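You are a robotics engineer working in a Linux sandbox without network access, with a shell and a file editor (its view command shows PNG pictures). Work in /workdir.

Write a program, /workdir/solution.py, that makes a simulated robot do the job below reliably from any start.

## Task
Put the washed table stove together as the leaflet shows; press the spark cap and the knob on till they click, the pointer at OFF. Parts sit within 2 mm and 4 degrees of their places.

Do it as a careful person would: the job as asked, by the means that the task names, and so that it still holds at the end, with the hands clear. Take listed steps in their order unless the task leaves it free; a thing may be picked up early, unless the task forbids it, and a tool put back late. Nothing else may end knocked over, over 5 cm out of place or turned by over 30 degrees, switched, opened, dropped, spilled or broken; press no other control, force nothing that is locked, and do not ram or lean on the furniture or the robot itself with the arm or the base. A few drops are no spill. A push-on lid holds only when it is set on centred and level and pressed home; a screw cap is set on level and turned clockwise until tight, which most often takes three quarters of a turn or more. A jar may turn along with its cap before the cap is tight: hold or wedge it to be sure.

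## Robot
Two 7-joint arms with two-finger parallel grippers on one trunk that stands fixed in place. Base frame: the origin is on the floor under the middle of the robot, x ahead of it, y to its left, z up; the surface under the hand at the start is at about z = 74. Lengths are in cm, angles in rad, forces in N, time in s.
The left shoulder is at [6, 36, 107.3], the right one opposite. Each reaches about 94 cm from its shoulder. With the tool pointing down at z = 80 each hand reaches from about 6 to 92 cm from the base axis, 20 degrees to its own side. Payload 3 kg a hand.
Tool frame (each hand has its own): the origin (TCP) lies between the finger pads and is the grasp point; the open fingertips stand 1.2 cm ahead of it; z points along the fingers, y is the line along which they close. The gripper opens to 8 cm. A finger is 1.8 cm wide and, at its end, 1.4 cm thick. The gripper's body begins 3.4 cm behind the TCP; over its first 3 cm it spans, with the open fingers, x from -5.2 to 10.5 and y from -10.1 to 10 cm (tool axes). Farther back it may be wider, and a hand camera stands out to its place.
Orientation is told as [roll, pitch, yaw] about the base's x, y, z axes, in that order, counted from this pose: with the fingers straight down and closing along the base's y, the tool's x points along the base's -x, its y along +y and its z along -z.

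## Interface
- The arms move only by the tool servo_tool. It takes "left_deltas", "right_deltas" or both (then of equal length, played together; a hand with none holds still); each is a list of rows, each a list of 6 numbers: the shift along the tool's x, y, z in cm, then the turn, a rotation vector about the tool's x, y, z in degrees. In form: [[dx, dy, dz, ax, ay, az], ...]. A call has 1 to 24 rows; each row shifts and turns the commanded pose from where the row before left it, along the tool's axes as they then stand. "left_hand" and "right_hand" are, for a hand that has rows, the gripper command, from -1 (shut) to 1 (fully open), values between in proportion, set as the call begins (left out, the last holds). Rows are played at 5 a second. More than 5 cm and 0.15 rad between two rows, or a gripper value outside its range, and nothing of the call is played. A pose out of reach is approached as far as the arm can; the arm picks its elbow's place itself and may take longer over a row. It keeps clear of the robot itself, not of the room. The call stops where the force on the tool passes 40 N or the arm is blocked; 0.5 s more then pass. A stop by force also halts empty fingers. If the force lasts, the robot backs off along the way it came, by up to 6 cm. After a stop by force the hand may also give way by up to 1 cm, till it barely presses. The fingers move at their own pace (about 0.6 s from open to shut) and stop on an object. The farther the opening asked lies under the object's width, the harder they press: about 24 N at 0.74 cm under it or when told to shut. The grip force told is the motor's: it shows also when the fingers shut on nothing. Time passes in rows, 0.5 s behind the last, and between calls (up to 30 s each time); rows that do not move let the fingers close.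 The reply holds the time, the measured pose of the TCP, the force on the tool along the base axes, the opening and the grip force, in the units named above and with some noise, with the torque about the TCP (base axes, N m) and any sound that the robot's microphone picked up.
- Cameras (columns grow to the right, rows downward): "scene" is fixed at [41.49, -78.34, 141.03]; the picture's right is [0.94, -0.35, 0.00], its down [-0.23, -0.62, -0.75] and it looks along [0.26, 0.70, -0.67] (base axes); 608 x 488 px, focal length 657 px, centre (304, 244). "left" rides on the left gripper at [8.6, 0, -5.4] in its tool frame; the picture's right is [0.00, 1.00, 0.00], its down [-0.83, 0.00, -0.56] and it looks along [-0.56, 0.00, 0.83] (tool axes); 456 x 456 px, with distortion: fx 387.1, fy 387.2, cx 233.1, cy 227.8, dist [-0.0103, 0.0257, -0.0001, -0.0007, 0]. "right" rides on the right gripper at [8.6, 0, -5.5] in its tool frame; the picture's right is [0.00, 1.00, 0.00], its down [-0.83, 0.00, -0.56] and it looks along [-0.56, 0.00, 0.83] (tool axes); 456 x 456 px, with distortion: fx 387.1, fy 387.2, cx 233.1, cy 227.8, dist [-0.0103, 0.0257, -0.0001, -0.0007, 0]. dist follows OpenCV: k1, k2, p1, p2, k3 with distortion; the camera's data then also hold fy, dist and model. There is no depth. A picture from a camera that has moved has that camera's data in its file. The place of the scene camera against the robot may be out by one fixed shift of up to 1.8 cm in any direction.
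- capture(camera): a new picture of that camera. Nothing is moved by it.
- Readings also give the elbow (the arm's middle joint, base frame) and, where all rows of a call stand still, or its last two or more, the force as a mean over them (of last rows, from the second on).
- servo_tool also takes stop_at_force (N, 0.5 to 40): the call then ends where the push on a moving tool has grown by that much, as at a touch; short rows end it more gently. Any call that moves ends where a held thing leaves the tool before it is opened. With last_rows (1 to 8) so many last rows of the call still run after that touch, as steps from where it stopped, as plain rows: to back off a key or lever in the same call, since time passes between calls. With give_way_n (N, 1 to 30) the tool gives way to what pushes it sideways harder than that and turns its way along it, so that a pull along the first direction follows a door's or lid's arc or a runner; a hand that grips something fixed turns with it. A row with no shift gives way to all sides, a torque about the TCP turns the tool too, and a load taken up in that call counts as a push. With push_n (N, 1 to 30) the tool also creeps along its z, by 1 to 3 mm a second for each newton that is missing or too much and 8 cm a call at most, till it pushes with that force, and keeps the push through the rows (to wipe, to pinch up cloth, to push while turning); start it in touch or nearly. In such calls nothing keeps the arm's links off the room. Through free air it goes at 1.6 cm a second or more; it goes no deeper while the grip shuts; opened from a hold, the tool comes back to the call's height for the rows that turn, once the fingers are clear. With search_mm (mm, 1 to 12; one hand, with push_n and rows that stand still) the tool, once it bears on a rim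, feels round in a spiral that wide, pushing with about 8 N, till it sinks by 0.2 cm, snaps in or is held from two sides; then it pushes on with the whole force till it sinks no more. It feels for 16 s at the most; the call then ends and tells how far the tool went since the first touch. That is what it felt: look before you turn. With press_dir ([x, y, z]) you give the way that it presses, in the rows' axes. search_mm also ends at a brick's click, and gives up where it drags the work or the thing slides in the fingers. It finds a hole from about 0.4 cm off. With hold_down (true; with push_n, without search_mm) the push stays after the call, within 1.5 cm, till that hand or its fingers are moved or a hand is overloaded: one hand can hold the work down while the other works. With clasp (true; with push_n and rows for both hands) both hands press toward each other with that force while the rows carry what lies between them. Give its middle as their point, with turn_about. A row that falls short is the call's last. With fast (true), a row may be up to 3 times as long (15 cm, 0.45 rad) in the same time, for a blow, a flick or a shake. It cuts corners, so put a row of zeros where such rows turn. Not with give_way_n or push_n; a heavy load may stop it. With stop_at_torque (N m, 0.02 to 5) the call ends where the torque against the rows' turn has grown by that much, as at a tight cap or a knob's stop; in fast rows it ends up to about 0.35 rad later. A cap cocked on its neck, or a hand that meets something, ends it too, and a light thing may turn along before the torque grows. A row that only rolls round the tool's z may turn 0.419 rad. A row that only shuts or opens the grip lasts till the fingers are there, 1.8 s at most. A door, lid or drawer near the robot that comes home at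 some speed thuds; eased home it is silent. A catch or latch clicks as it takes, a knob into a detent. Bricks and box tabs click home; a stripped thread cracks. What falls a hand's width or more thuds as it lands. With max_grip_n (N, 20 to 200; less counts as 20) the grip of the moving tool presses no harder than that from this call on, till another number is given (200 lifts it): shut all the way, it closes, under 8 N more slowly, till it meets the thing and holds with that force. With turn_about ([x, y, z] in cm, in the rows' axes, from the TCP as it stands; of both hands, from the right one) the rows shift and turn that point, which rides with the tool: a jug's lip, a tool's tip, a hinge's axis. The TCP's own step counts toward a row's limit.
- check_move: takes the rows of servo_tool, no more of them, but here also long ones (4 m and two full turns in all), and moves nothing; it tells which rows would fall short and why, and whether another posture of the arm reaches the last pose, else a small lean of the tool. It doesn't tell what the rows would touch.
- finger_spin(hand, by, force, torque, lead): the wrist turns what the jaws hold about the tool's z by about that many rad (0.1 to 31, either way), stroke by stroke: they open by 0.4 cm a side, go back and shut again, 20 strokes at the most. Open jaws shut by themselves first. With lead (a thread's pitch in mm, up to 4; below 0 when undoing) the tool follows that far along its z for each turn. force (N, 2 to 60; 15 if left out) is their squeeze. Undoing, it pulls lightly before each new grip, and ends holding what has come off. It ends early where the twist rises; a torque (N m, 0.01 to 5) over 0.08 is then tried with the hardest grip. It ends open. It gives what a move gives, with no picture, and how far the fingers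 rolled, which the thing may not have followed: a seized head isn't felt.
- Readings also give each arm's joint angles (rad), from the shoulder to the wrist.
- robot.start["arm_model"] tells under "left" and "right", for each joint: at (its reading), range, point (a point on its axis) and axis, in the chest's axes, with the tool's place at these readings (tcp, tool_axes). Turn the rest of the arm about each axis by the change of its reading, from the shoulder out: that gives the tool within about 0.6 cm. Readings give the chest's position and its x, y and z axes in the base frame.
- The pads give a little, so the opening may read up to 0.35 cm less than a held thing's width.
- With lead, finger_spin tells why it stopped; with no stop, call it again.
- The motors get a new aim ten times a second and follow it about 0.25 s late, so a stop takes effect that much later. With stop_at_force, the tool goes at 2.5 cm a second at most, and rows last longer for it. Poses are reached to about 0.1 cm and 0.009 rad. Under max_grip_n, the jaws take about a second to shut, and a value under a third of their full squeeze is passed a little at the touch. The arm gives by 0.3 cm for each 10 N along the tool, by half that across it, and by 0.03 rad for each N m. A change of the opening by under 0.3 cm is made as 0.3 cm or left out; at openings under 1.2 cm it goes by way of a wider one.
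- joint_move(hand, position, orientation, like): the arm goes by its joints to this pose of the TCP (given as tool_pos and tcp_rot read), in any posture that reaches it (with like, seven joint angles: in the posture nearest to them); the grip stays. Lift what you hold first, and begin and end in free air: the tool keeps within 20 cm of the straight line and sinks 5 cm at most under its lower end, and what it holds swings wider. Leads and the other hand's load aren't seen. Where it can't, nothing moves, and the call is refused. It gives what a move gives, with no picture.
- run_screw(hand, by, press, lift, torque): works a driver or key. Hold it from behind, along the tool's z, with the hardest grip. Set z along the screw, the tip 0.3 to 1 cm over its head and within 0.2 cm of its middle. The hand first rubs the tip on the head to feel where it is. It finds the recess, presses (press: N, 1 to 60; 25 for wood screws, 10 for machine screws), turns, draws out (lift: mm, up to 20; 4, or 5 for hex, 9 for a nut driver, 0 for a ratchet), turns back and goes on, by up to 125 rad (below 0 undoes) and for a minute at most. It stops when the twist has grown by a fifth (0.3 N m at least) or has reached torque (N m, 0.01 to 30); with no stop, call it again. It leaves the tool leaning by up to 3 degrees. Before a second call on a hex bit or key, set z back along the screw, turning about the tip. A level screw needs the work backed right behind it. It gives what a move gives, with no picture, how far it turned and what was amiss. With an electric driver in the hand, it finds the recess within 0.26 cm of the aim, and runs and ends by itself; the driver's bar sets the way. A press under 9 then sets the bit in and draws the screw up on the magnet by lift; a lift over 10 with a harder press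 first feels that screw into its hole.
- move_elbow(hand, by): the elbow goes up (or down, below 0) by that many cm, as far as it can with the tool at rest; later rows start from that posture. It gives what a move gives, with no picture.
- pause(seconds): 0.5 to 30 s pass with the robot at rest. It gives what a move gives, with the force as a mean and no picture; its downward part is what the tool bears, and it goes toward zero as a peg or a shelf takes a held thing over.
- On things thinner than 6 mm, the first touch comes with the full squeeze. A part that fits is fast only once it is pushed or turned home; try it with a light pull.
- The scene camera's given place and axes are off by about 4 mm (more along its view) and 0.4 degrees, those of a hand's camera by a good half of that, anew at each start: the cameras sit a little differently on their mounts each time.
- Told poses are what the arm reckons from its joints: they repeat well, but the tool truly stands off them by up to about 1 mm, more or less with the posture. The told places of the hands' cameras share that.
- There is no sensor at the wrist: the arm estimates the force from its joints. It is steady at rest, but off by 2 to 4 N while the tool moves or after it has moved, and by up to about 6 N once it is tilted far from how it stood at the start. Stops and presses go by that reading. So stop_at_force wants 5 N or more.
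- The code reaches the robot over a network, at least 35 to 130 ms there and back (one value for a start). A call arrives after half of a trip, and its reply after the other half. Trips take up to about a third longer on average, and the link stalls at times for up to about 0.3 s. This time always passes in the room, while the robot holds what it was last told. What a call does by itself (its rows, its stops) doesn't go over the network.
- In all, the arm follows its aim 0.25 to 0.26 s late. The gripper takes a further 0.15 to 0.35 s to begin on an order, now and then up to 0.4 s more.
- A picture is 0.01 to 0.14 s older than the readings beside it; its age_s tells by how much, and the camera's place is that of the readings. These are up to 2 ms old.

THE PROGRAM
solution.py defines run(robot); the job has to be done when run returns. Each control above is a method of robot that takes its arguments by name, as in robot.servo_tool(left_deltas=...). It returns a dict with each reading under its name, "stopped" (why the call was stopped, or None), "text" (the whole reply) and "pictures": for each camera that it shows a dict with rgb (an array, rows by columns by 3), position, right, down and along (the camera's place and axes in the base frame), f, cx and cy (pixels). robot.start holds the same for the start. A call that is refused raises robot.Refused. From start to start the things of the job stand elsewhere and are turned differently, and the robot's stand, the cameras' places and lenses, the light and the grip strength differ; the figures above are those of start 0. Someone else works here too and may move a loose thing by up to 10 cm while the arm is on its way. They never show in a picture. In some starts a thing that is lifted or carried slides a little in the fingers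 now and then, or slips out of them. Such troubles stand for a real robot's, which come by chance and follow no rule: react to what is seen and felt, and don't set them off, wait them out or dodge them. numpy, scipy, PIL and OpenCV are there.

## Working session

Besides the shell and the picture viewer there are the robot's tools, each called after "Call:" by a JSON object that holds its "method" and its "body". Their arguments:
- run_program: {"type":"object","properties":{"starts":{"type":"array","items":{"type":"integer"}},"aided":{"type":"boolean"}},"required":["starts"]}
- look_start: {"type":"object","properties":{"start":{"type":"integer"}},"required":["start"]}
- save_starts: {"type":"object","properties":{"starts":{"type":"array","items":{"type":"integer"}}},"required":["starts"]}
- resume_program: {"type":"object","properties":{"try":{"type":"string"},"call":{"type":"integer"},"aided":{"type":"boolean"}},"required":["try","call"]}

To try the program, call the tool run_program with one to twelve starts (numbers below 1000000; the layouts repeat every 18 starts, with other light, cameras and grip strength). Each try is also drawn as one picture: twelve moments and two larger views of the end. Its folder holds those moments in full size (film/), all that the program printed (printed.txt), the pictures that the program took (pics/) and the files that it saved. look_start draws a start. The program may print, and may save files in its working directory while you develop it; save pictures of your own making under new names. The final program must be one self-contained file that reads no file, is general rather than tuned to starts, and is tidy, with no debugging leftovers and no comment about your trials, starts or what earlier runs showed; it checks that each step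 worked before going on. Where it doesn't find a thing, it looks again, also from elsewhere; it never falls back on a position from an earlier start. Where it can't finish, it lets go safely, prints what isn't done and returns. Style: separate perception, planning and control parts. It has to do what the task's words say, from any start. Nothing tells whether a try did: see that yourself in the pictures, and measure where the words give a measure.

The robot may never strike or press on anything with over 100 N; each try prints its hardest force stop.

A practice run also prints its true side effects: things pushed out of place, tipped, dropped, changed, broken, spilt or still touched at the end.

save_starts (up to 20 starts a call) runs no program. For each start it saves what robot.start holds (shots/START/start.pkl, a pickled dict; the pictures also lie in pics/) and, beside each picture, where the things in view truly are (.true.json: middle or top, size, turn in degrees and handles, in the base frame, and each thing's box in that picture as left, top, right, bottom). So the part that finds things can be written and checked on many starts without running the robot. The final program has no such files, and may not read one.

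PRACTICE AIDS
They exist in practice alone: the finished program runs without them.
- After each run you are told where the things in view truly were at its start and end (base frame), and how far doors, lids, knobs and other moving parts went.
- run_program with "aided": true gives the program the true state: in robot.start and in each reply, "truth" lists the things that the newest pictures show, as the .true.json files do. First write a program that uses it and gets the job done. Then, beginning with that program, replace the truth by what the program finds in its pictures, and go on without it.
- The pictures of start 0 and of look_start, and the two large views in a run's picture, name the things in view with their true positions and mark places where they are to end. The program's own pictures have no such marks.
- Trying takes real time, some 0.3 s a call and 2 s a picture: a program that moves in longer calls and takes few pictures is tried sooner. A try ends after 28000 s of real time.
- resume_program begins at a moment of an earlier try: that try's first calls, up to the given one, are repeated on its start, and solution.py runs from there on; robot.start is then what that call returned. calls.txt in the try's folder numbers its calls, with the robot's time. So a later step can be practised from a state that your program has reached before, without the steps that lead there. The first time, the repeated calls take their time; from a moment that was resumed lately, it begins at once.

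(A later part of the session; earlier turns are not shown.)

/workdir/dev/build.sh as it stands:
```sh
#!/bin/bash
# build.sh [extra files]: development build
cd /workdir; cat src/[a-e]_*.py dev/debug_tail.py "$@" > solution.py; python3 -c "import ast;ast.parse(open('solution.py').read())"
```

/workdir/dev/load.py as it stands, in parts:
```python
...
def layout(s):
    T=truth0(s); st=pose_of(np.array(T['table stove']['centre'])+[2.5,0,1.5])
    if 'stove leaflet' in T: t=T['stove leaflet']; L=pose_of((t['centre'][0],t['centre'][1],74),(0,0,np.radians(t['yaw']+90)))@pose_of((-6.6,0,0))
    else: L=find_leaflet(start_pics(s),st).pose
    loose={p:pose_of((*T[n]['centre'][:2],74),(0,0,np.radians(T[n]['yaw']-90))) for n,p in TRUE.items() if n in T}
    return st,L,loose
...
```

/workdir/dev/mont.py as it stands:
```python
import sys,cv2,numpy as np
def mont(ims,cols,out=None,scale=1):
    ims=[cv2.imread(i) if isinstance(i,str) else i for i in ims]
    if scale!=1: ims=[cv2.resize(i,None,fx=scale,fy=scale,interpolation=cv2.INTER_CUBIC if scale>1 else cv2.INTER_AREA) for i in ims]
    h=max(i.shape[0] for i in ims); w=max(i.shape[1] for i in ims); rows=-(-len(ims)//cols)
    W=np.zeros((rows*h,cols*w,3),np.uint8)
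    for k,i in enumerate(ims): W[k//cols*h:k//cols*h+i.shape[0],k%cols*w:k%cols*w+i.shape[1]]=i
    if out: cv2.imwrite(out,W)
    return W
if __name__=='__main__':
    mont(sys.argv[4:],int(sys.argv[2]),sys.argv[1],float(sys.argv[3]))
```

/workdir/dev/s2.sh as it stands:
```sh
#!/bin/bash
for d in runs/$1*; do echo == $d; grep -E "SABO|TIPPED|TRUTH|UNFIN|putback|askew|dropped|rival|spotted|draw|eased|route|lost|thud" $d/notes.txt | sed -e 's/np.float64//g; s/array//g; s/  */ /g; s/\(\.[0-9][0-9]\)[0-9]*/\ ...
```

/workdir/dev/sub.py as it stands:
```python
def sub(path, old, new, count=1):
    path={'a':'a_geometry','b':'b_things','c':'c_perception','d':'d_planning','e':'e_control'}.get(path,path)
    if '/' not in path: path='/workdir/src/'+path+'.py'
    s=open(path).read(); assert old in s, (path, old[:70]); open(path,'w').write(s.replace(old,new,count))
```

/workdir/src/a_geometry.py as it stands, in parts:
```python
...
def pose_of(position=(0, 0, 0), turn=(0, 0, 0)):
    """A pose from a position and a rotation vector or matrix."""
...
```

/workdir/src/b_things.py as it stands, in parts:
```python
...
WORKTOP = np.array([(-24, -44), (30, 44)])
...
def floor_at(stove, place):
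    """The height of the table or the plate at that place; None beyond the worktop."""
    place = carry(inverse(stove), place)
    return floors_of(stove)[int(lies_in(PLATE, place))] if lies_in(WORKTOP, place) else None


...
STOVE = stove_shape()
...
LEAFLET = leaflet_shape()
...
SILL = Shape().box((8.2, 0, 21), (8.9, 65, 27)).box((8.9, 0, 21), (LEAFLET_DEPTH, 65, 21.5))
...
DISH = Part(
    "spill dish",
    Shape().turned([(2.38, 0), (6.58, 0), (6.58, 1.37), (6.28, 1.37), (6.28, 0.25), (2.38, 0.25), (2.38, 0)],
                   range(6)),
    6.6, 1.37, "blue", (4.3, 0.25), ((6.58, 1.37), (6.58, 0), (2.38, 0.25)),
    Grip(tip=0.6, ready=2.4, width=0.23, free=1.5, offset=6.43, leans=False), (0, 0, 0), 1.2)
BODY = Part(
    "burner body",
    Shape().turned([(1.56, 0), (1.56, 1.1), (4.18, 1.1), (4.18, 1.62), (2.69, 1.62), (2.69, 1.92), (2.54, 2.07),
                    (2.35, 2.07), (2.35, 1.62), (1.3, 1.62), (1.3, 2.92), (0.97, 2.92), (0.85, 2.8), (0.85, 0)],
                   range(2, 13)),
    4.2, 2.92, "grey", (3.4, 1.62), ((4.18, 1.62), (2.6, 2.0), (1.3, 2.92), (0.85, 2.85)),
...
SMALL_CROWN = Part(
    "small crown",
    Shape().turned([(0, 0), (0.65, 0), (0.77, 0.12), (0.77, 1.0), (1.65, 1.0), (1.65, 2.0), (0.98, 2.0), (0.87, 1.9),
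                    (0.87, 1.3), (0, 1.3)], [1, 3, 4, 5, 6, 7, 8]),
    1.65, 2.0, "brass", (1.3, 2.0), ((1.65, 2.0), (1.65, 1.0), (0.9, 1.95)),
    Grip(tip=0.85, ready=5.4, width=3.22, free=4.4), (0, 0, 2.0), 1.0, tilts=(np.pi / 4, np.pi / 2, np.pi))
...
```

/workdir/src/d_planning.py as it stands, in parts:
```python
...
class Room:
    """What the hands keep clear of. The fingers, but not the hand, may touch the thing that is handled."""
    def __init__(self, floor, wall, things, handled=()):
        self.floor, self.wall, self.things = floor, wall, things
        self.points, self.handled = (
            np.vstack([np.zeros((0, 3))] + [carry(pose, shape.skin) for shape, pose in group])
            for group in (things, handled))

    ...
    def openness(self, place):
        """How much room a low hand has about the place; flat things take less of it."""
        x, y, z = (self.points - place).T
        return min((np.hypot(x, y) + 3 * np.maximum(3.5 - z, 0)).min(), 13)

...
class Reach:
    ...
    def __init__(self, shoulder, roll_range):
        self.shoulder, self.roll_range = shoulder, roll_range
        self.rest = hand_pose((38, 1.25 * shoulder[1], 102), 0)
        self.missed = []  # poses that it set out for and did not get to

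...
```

View /workdir/runs/032_start85/film.png

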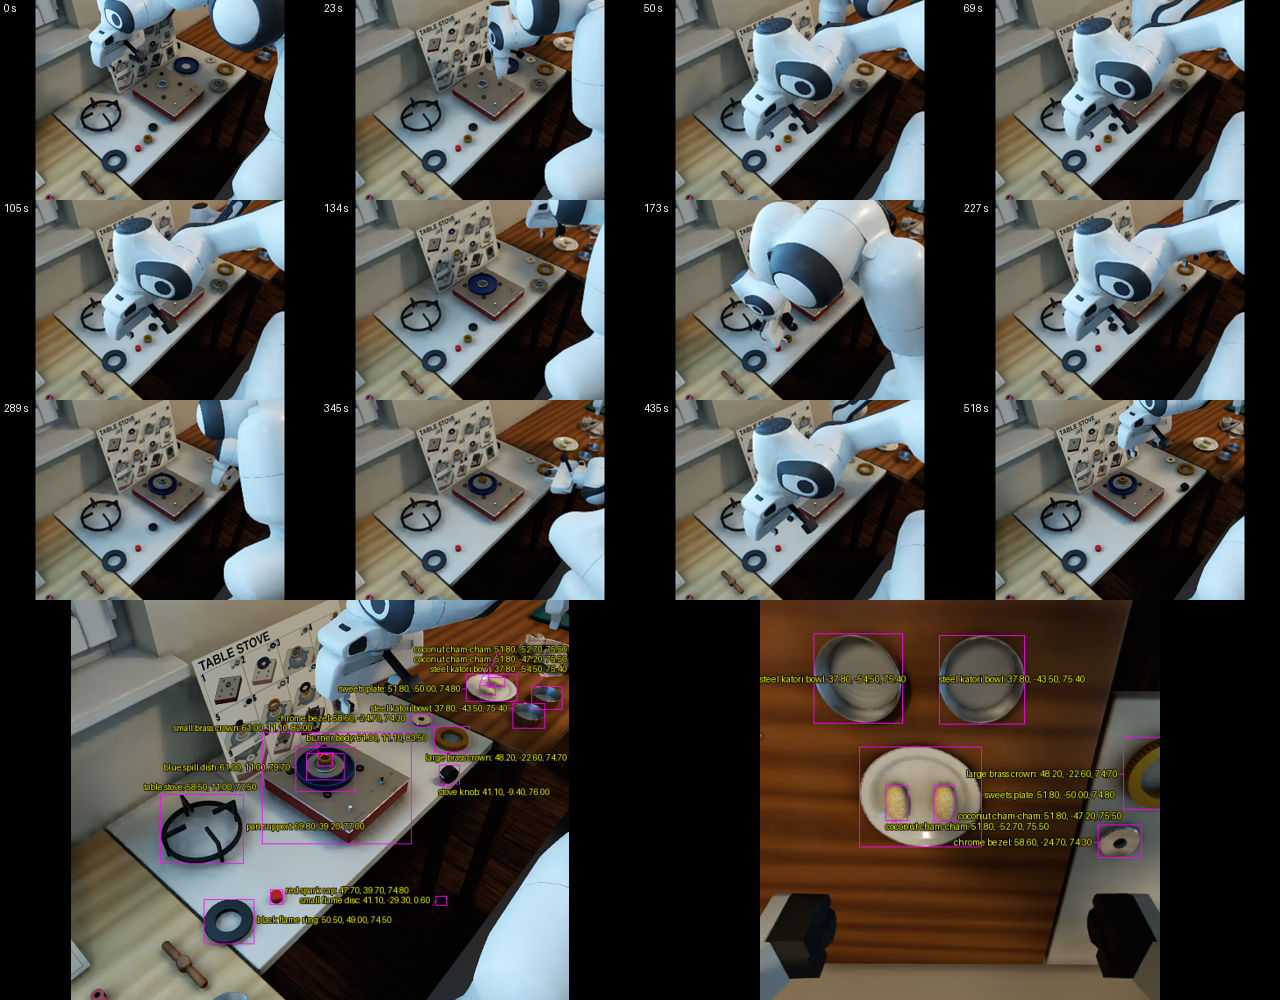

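```bash
cd /workdir && cat dev/load.py && python3 - <<'E'
import sys; sys.path.insert(0,'dev')
from load import *
import json,glob
for s in range(18):
    T={}
    for f in glob.glob(f'shots/{s}/pics/*.true.json'):
        d=json.load(open(f)); d=d if isinstance(d,list) else d.get('things',d)
        for t in d: T[t['name']]=t
    st=T['table stove']['centre']; P={n:t for n,t in T.items() if any(k in n for k in ('dish','burner','crown','flame','support','bezel','knob','spark'))}
    print(s,st[:2],T['table stove']['yaw'],'leaf',T.get('stove leaflet',{}).get('centre',[0])[0],'front',round(min(t['centre'][0]-t['size'][0]/2 for t in P.values())-st[0]-2.5,1),'y',round(min(t['centre'][1]-t['size'][0]/2 for t in P.values())-st[1],1),round(max(t['centre'][1]+t['size'][0]/2 for t in P.values())-st[1],1),len(P))
E
grep -h " edge " runs/027*/notes.txt; grep -h "calibrated right" runs/027*/notes.txt | cut -c1-70
```

```text
import sys,pickle,json,time,glob
sys.path.insert(0,'/workdir/dev')
from mont import mont
for f in sorted(glob.glob('/workdir/src/[a-e]_*.py')): exec(compile(open(f).read(),f,'exec'))
np.set_printoptions(precision=2,suppress=True,linewidth=170)
TRUE={'blue spill dish':DISH,'burner body':BODY,'small brass crown':SMALL_CROWN,'small flame disc':DISC,'large brass crown':LARGE_CROWN,'black flame ring':RING,'pan support':SUPPORT,'chrome bezel':BEZEL,'red spark cap':CAP,'stove knob':KNOB}
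def tool_of(rep,h): return pose_of(rep[h+'_tool_pos'],Rotation.from_euler('xyz',rep[h+'_tcp_rot']).as_matrix()@np.diag([-1.,1,-1]))
def truth0(s):
    d={}
    for c in ['scene','left','right']:
        for t in json.load(open(f'/workdir/shots/{s%18}/pics/000_{c}.true.json'))['things']: d[t['name']]=t
    return d
def start_pics(s):
    st=pickle.load(open(f'/workdir/shots/{s}/start.pkl','rb'))
    return [Picture(st['pictures'][h],tool_of(st,h),8,np.eye(4)) for h in('left','right')]
def rgb_of(p): return np.clip(np.exp(p.tones)-25,0,255)
def draw(p,items,size=456,crop=False,gamma=0.7):
    im=(255*(rgb_of(p)/255.)**gamma).astype(np.uint8)[:,:,::-1].copy(); U=[]
    im=(im*(0.6+0.4*p.open_view[...,None])).astype(np.uint8)
    for it in items:
        shape,pose=it[:2]; oth=it[2] if len(it)>2 else ()
        for _,pts,px,n,off,cl in edge_matches(shape,pose,[p],oth,3): U+=[(u,(abs(o)<1)&(c>0.2)) for u,o,c in zip(px,off,cl)]
    c=np.array([228,228.]); s=size/456
    if crop and U:
        q=np.array([u for u,_ in U]); lo=q.min(0)-10; hi=q.max(0)+10; c=(lo+hi)/2; s=size/(hi-lo).max()
    M=np.array([[-s,0,size/2+s*c[0]],[0,-s,size/2+s*c[1]]]); im=cv2.warpAffine(im,M,(size,size),flags=cv2.INTER_CUBIC)
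    for u,g in U: cv2.circle(im,tuple(np.round((M[:,:2]@u+M[:,2])*16).astype(int)),12,(0,255,0) if g else (0,0,255),-1,cv2.LINE_AA,4)
    return im
def note(*w): print(*[round(float(x),3) if isinstance(x,(float,np.floating)) else x for x in w])
def pic(run,n):
    run='*_start%d'%run if isinstance(run,int) else run+'*'
    d=pickle.load(open(sorted(glob.glob(f'/workdir/runs/{run}'))[-1]+f'/p{n:03d}.pkl','rb')); data=dict(d['data'],rgb=cv2.imdecode(d['png'],1))
    p=Picture(data,d['tool'],d['opening'],d['mount']); p.truth=d['truth']; p.side=d['side']; return p
REACH={'left':Reach(np.array([6,36,107.3]),(-3.648,2.077)),'right':Reach(np.array([6,-36,107.3]),(-2.077,3.648))}
def layout(s):
    T=truth0(s); st=pose_of(np.array(T['table stove']['centre'])+[2.5,0,1.5])
    if 'stove leaflet' in T: t=T['stove leaflet']; L=pose_of((t['centre'][0],t['centre'][1],74),(0,0,np.radians(t['yaw']+90)))@pose_of((-6.6,0,0))
    else: L=find_leaflet(start_pics(s),st).pose
    loose={p:pose_of((*T[n]['centre'][:2],74),(0,0,np.radians(T[n]['yaw']-90))) for n,p in TRUE.items() if n in T}
    return st,L,loose
_cal=pickle.load(open('/workdir/dev/cal0.pkl','rb'))
_st0=pickle.load(open('/workdir/shots/0/start.pkl','rb'))
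def oldpic(path,h,opening=8):
    d=pickle.load(open('/workdir/runs/'+path+'.pkl','rb'))['pic']; m=inverse(tool_of(_st0,h))@camera_pose(_st0['pictures'][h])
    c=np.array([_cal[h[0]+str(i)] for i in range(6)])
    return Picture(d,camera_pose(d)@inverse(m),opening,pose_of(c[:3],c[3:]))
def refine_shape(make,params,groups,steps=(0.03,0.015,0.007),sweeps=3,sig=0.5):
    """groups: list of [pose, pictures, freedom, others]; coordinate ascent on the mean edge strength along the model"""
    for g in groups:
        for p in g[1]:
            if not hasattr(p,'G'):
                t=cv2.GaussianBlur(np.sqrt(np.exp(p.tones)),(0,0),sig); p.G=(cv2.Scharr(t,-1,1,0,scale=1/16),cv2.Scharr(t,-1,0,1,scale=1/16))
    def cost(q):
        sh=make(q); tot=0; n=0
        for pose,pics,fr,oth in groups:
            for _,pts,px,nm,off,cl in edge_matches(sh,pose,pics,oth,2.5):
                tot+=(cl/(1+(off/0.7)**2)).sum(); n+=len(cl)
        return tot/n
    for st in steps:
        for it in range(sweeps):
            for g in groups: g[0]=fit(make(params),g[0],g[1],g[2],g[3],(3,2,1.5)).pose
            best=cost(params)
            for k in params:
                for d in(-1,1):
                    q=dict(params); q[k]+=d*st; c=cost(q)
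                    if c>best: best,params=c,q; break
    print({k:round(v,3) for k,v in params.items()},round(best,3)); return params
import re,os
def sightings(part,kind,runs='02*'):
    """(picture told in the frame of the pose, pose, others) from the notes of earlier runs"""
    out=[]
    for d in sorted(glob.glob(f'/workdir/runs/{runs}')):
        if not os.path.exists(d+'/notes.txt'): continue
        for l in open(d+'/notes.txt'):
            m=re.match(r'\[.* p(\d+)\] (\w+) (.*?) \[(.*)',l)
            if m and m.group(2)==kind and m.group(3)==part.name:
                v=[float(x) for x in re.findall(r'-?\d+\.\d*(?:e-?\d+)?',m.group(4))]; p=pic(os.path.basename(d),int(m.group(1)))
                if kind=='standing' and v[4]>0.35: out.append((p,pose_of(v[:3],(0,0,v[3]))))
    return out
def crop(p,shape,pose,size=300,dots=True,zoom=1.25,gamma=0.6):
    pts=carry(pose,shape.points); px=p.project(pts); lo,hi=px.min(0),px.max(0); c=(lo+hi)/2; s=size/((hi-lo).max()*zoom)
    M=np.array([[-s,0,size/2+s*c[0]],[0,-s,size/2+s*c[1]]]); im=cv2.warpAffine((255*(rgb_of(p)/255.)**gamma).astype(np.uint8)[:,:,::-1].copy(),M,(size,size),flags=cv2.INTER_CUBIC)
    if dots:
        for _,pts,px,n,off,cl in edge_matches(shape,pose,[p],(),3):
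            for u,o,k in zip(px,off,cl): cv2.circle(im,tuple(np.round((M[:,:2]@u+M[:,2])*16).astype(int)),14,(0,255,0) if abs(o)<1 and k>0.2 else (255,0,255),-1,cv2.LINE_AA,4)
    return im
0 [68.5, -4.0] -90.0 leaf 91.4 front -19.6 y -39.7 36.7 10
1 [58.5, 11.0] -90.0 leaf 81.9 front -19.0 y -43.1 38.0 10
2 [63.5, -4.0] -90.0 leaf 85.5 front -20.7 y -39.3 40.9 10
3 [68.5, 6.0] -90.0 leaf 91.1 front -19.8 y -40.4 35.6 10
4 [68.5, 1.0] -90.0 leaf 91.8 front -18.9 y -43.1 37.8 10
5 [58.5, 11.0] -90.0 leaf 80.3 front -17.9 y -39.6 35.4 10
6 [63.5, 1.0] -90.0 leaf 85.0 front -20.5 y -43.1 33.9 10
7 [68.5, 6.0] -90.0 leaf 90.3 front -19.4 y -39.9 38.4 10
8 [53.5, 16.0] -90.0 leaf 76.4 front -19.8 y -43.2 44.8 10
9 [63.5, 6.0] -90.0 leaf 84.9 front -19.8 y -38.4 35.3 10
10 [58.5, 11.0] -90.0 leaf 81.4 front -21.1 y -38.2 40.9 10
11 [68.5, 6.0] -90.0 leaf 90.5 front -20.3 y -41.0 38.8 10
12 [58.5, 11.0] -90.0 leaf 81.3 front -18.1 y -38.7 43.2 9
13 [58.5, 11.0] -90.0 leaf 80.7 front -21.1 y -38.3 42.4 10
14 [63.5, 6.0] -90.0 leaf 0 front -19.1 y -43.5 35.1 10
15 [63.5, -4.0] -90.0 leaf 86.4 front -18.5 y -39.4 38.7 10
16 [63.5, 6.0] -90.0 leaf 0 front -22.3 y -41.7 38.7 10
17 [68.5, 11.0] -90.0 leaf 90.9 front -20.4 y -38.1 36.1 10
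[79s c42 p16] edge 97.972 0.909
[72s c39 p15] edge 87.843 0.858
[80s c40 p16] edge 92.969 0.865
[71s c39 p15] edge 97.765 0.704
[78s c39 p15] edge 97.869 0.926
[78s c40 p15] edge 83.036 0.919
[75s c39 p15] edge 92.887 0.836
[73s c39 p15] edge 87.765 0.886
[73s c38 p15] edge 92.899 0.782
[76s c40 p15] edge 93.049 0.879
[77s c40 p15] edge 93.025 0.848
[72s c39 p15] edge 97.901 0.751
[70s c37 p14] calibrated right [71.013 -4.041 79.067] [-0.    -0.002  
[63s c34 p13] calibrated right [60.993 11.029 79.004] [0.001 0.    0.0
[71s c36 p14] calibrated right [65.968 -4.024 79.036] [-0.002 -0.     
[62s c35 p13] calibrated right [70.969  5.991 79.103] [-0.     0.001  
[69s c34 p13] calibrated right [70.923  1.017 79.035] [ 0.002  0.001 -
[69s c35 p13] calibrated right [56.028 15.944 79.06 ] [-0.    -0.002 -
[66s c34 p13] calibrated right [65.981  6.08  79.076] [ 0.002 -0.001  
[64s c34 p13] calibrated right [60.915 11.143 79.016] [0.001 0.    0.0
[64s c34 p13] calibrated right [65.955  6.08  79.028] [ 0.001  0.001 -
[67s c35 p13] calibrated right [65.986 -4.027 79.032] [-0.001 -0.003  
[68s c35 p13] calibrated right [66.012  5.931 79.033] [-0.003 -0.003  
[63s c34 p13] calibrated right [70.949 11.076 79.075] [ 0.003 -0.    -
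```

```bash
cd /workdir && awk '/^\[(41[0-9]|4[2-9][0-9]|5[0-9][0-9])s/' runs/032_start85/notes.txt | sed -e 's/np.float64//g; s/array//g; s/  */ /g; s/\(\.[0-9][0-9]\)[0-9]*/\1/g' | cut -c1-170; grep -n "43\.\|stopped" runs/032_start82/notes.txt | grep reply | cut -c1-250 | head
```

```text
[418s c181 p42] spotted flame disc [ 58.07 -24.75 74.65] 3.14 0.86
[418s c181 p42] TIPPED flame disc [ 58.07 -24.75 74.65] 3.14 [{'name': 'small flame disc', 'centre': [41.1, -29.3, 0.6], 'size': [3.8, 3.8, 1.2], 'yaw': -55.0, 'tilt': 0,
[418s c181 p42] faults flame disc {'not fitted'}
[418s c181 p42] plan flame disc right (([ 0. , 0.52, -0. ]), (3.14))
[435s c186 p43] standing flame disc [ 58.18 -25.03 75.26] -2.99 0.13 51
[435s c186 p43] rival [ 59.04 -24.71 74.04] 0.0 0.35
[435s c186 p43] faults flame disc {'not fitted'}
[447s c192 p45] dropped flame disc [ 79.32 -22.93 74.65] 3.14:0.55 [ 57.03 -23.56 76.33] 0.31:0.09 2
[447s c192 p45] faults flame disc {'not fitted'}
[447s c192 p45] plan flame disc right (([ 0.36, -0.36, 0. ]), (0.78))
[465s c196 p46] standing flame disc [ 79.96 -22.83 75.27] 2.99 0.49 30
[472s c200 p46] grip flame disc [-0.00 -0.01 0.00] 3.89
[483s c205 p46] putback flame disc [42.50 -9.71 78.68 ] (([ 0.34, 1.30, -0. ]), (-0.26)) [-0.01 0.03 0.08 ]
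[486s c207 p46] faults flame disc {'not fitted'}
[496s c212 p48] dropped flame disc [46.86 2.51 74.65] 0.00:0.49 [46.81 2.03 74.65] 0.00:0.37 [41.07 -9.35 75.93] 0.28:0.24 6
[496s c212 p48] faults flame disc {'not fitted'}
[496s c212 p48] faults flame disc {'not fitted'}
21:[150s c70 p21]   reply left [60.49 10.73 87.01] [-1.2, -0.9, 0.0] 0.0 stopped in row 15 (left hand): the held thing left the tool; the commanded pose is now the measured one []
100:[477s c235 p55]   reply left [53.07 47.58 76.42] [-1.7, 0.0, 5.2] 1.8 stopped in row 1 (left hand): the force on the tool passed its limit at 43 N (the readings are from after the stop); the commanded pose is now the measured one []
110:[506s c255 p58]   reply left [60.88 10.98 83.91] [-1.5, -0.4, 1.2] 5.21 stopped in row 10 (left hand): the force on the tool changed by as much as was asked; the commanded pose now lies on the row's line, as far along as the tool go []
195:[971s c459 p88]   reply right [ 53.03 -28.22  76.32] [-2.4, 1.7, 0.6] 3.83 stopped in row 4 (right hand): the force on the tool changed by as much as was asked; the commanded pose now lies on the row's line, as far along as the tool go []
206:[1019s c483 p93]   reply right [49.23  5.8  81.85] [-0.4, 1.3, 4.2] 3.89 stopped in row 6 (right hand): the force on the tool changed by as much as was asked; the commanded pose now lies on the row's line, as far along as the tool go []
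227:[1076s c511 p96]   reply left [60.99 10.87 84.79] [-1.6, -1.0, 0.2] 0.0 stopped in row 10 (left hand): the force on the tool changed by as much as was asked; the commanded pose now lies on the row's line, as far along as the tool go []
```

```bash
cd /workdir && cat > dev/p16.py <<'E'
import sys; sys.path.insert(0,'/workdir/dev')
from sub import sub
sub('b',"WORKTOP = np.array([(-24, -44), (30, 44)])","WORKTOP = np.array([(-23, -44), (30, 44)])")
sub('d','''    def __init__(self, floor, wall, things, handled=()):
        self.floor, self.wall, self.things = floor, wall, things
''','''    def __init__(self, floor, front, wall, things, handled=()):
        self.floor, self.front, self.wall, self.things = floor, front, wall, things
''')
sub('d',"Room(self.floor, self.wall, self.things, [(shape, pose)])","Room(self.floor, self.front, self.wall, self.things, [(shape, pose)])")
sub('d','''        """How much room a low hand has about the place; flat things take less of it."""
        x, y, z = (self.points - place).T
        return min((np.hypot(x, y) + 3 * np.maximum(3.5 - z, 0)).min(), 13)
''','''        """How much room there is about the place, up to the table's edge; flat things take less of it."""
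        x, y, z = (self.points - place).T
        return min((np.hypot(x, y) + 3 * np.maximum(3.5 - z, 0)).min(), 0.7 * (place[0] - self.front), 13)
''')
sub('e','''        return Room(self.floor, self.wall, self.things(but) + [(SILL, pose_of(self.leaflet[:3, 3]))])
''','''        front = self.stove[0, 3] + WORKTOP[0, 0]
        return Room(self.floor, front, self.wall, self.things(but) + [(SILL, pose_of(self.leaflet[:3, 3]))])
''')
sub('e','''        alike = [pose[:3, 3] for other, pose in {**self.loose, **fitted}.items()
                 if other is not part and other.colour == part.colour]
''','''        alike = {other: pose for other, pose in {**self.loose, **fitted}.items()
                 if other is not part and other.colour == part.colour}
''')
sub('c','''    """The things among which a part is looked for, and the places of those that have its colour."""
    stove: np.ndarray
    things: list
    alike: list

    def is_vacant(self, place):
        return floor_at(self.stove, place) is not None and \\
            all(np.linalg.norm((place - other)[:2]) > 0.9 for other in self.alike)
''','''    """The things among which a part is looked for, and the poses of the other parts of its colour."""
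    stove: np.ndarray
    things: list
    alike: dict

    def is_vacant(self, place):
        return floor_at(self.stove, place) is not None and all(
            np.linalg.norm(place[:2] - pose[:2, 3]) > (0.9 if part.grip.inside else part.radius)
            for part, pose in self.alike.items())
''')
E
python3 dev/p16.py && bash dev/build.sh && python3 - <<'E'
import sys; sys.path.insert(0,'/workdir/dev')
from load import *
# which place is preferred for putting the small crown down in each layout
for s in range(18):
    st,L,loose=layout(s)
    if len(loose)<10: continue
    cleared=[pose_of((*loose[p][:2,3],74)) for p in (DISH,BODY,SMALL_CROWN)]
    things=[(STOVE,st),(LEAFLET,L)]+[(p.shape,q) for p,q in loose.items() if p not in (DISH,BODY,SMALL_CROWN)]
    room=Room(74,st[0,3]-23,st[0,3]+27,things)
    print(s,[(np.round(c[:2,3]-st[:2,3]).tolist(),round(room.openness(c[:3,3]),1)) for c in cleared])
E
```

```text
0 [([2.0, -21.0], np.float64(10.7)), ([-13.0, -22.0], np.float64(6.7)), ([-5.0, 18.0], np.float64(7.4))]
1 [([4.0, -20.0], np.float64(10.0)), ([-15.0, -19.0], np.float64(5.7)), ([-16.0, 14.0], np.float64(3.9))]
2 [([3.0, -20.0], np.float64(10.1)), ([-13.0, -21.0], np.float64(6.9)), ([-2.0, 15.0], np.float64(4.9))]
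3 [([3.0, -22.0], np.float64(11.1)), ([-14.0, -19.0], np.float64(6.4)), ([-1.0, 18.0], np.float64(7.2))]
4 [([2.0, -21.0], np.float64(10.5)), ([-14.0, -18.0], np.float64(6.4)), ([-11.0, 36.0], np.float64(8.5))]
5 [([2.0, -21.0], np.float64(10.9)), ([-13.0, -22.0], np.float64(6.9)), ([-9.0, 20.0], np.float64(9.9))]
6 [([3.0, -22.0], np.float64(10.9)), ([-11.0, -20.0], np.float64(8.1)), ([-9.0, 18.0], np.float64(7.1))]
7 [([4.0, -22.0], np.float64(10.6)), ([-11.0, -21.0], np.float64(8.2)), ([-5.0, 21.0], np.float64(10.5))]
8 [([3.0, -19.0], np.float64(8.6)), ([-12.0, -19.0], np.float64(8.0)), ([14.0, 22.0], np.float64(7.3))]
9 [([3.0, -22.0], np.float64(10.7)), ([-12.0, -18.0], np.float64(7.4)), ([-10.0, 18.0], np.float64(7.6))]
10 [([4.0, -20.0], np.float64(9.5)), ([-17.0, -18.0], np.float64(4.3)), ([-15.0, 21.0], np.float64(5.4))]
11 [([3.0, -20.0], np.float64(10.1)), ([-12.0, -18.0], np.float64(7.6)), ([-6.0, 24.0], np.float64(8.0))]
13 [([4.0, -23.0], np.float64(9.6)), ([-17.0, -21.0], np.float64(4.3)), ([-13.0, 24.0], np.float64(6.7))]
14 [([5.0, -23.0], np.float64(10.0)), ([-15.0, -17.0], np.float64(5.9)), ([-11.0, 21.0], np.float64(8.2))]
15 [([3.0, -20.0], np.float64(9.1)), ([-14.0, -17.0], np.float64(6.1)), ([-4.0, 22.0], np.float64(9.5))]
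16 [([1.0, -23.0], np.float64(12.5)), ([-14.0, -18.0], np.float64(6.3)), ([5.0, 15.0], np.float64(4.5))]
17 [([2.0, -22.0], np.float64(11.2)), ([-14.0, -17.0], np.float64(6.6)), ([-1.0, 15.0], np.float64(4.9))]
```

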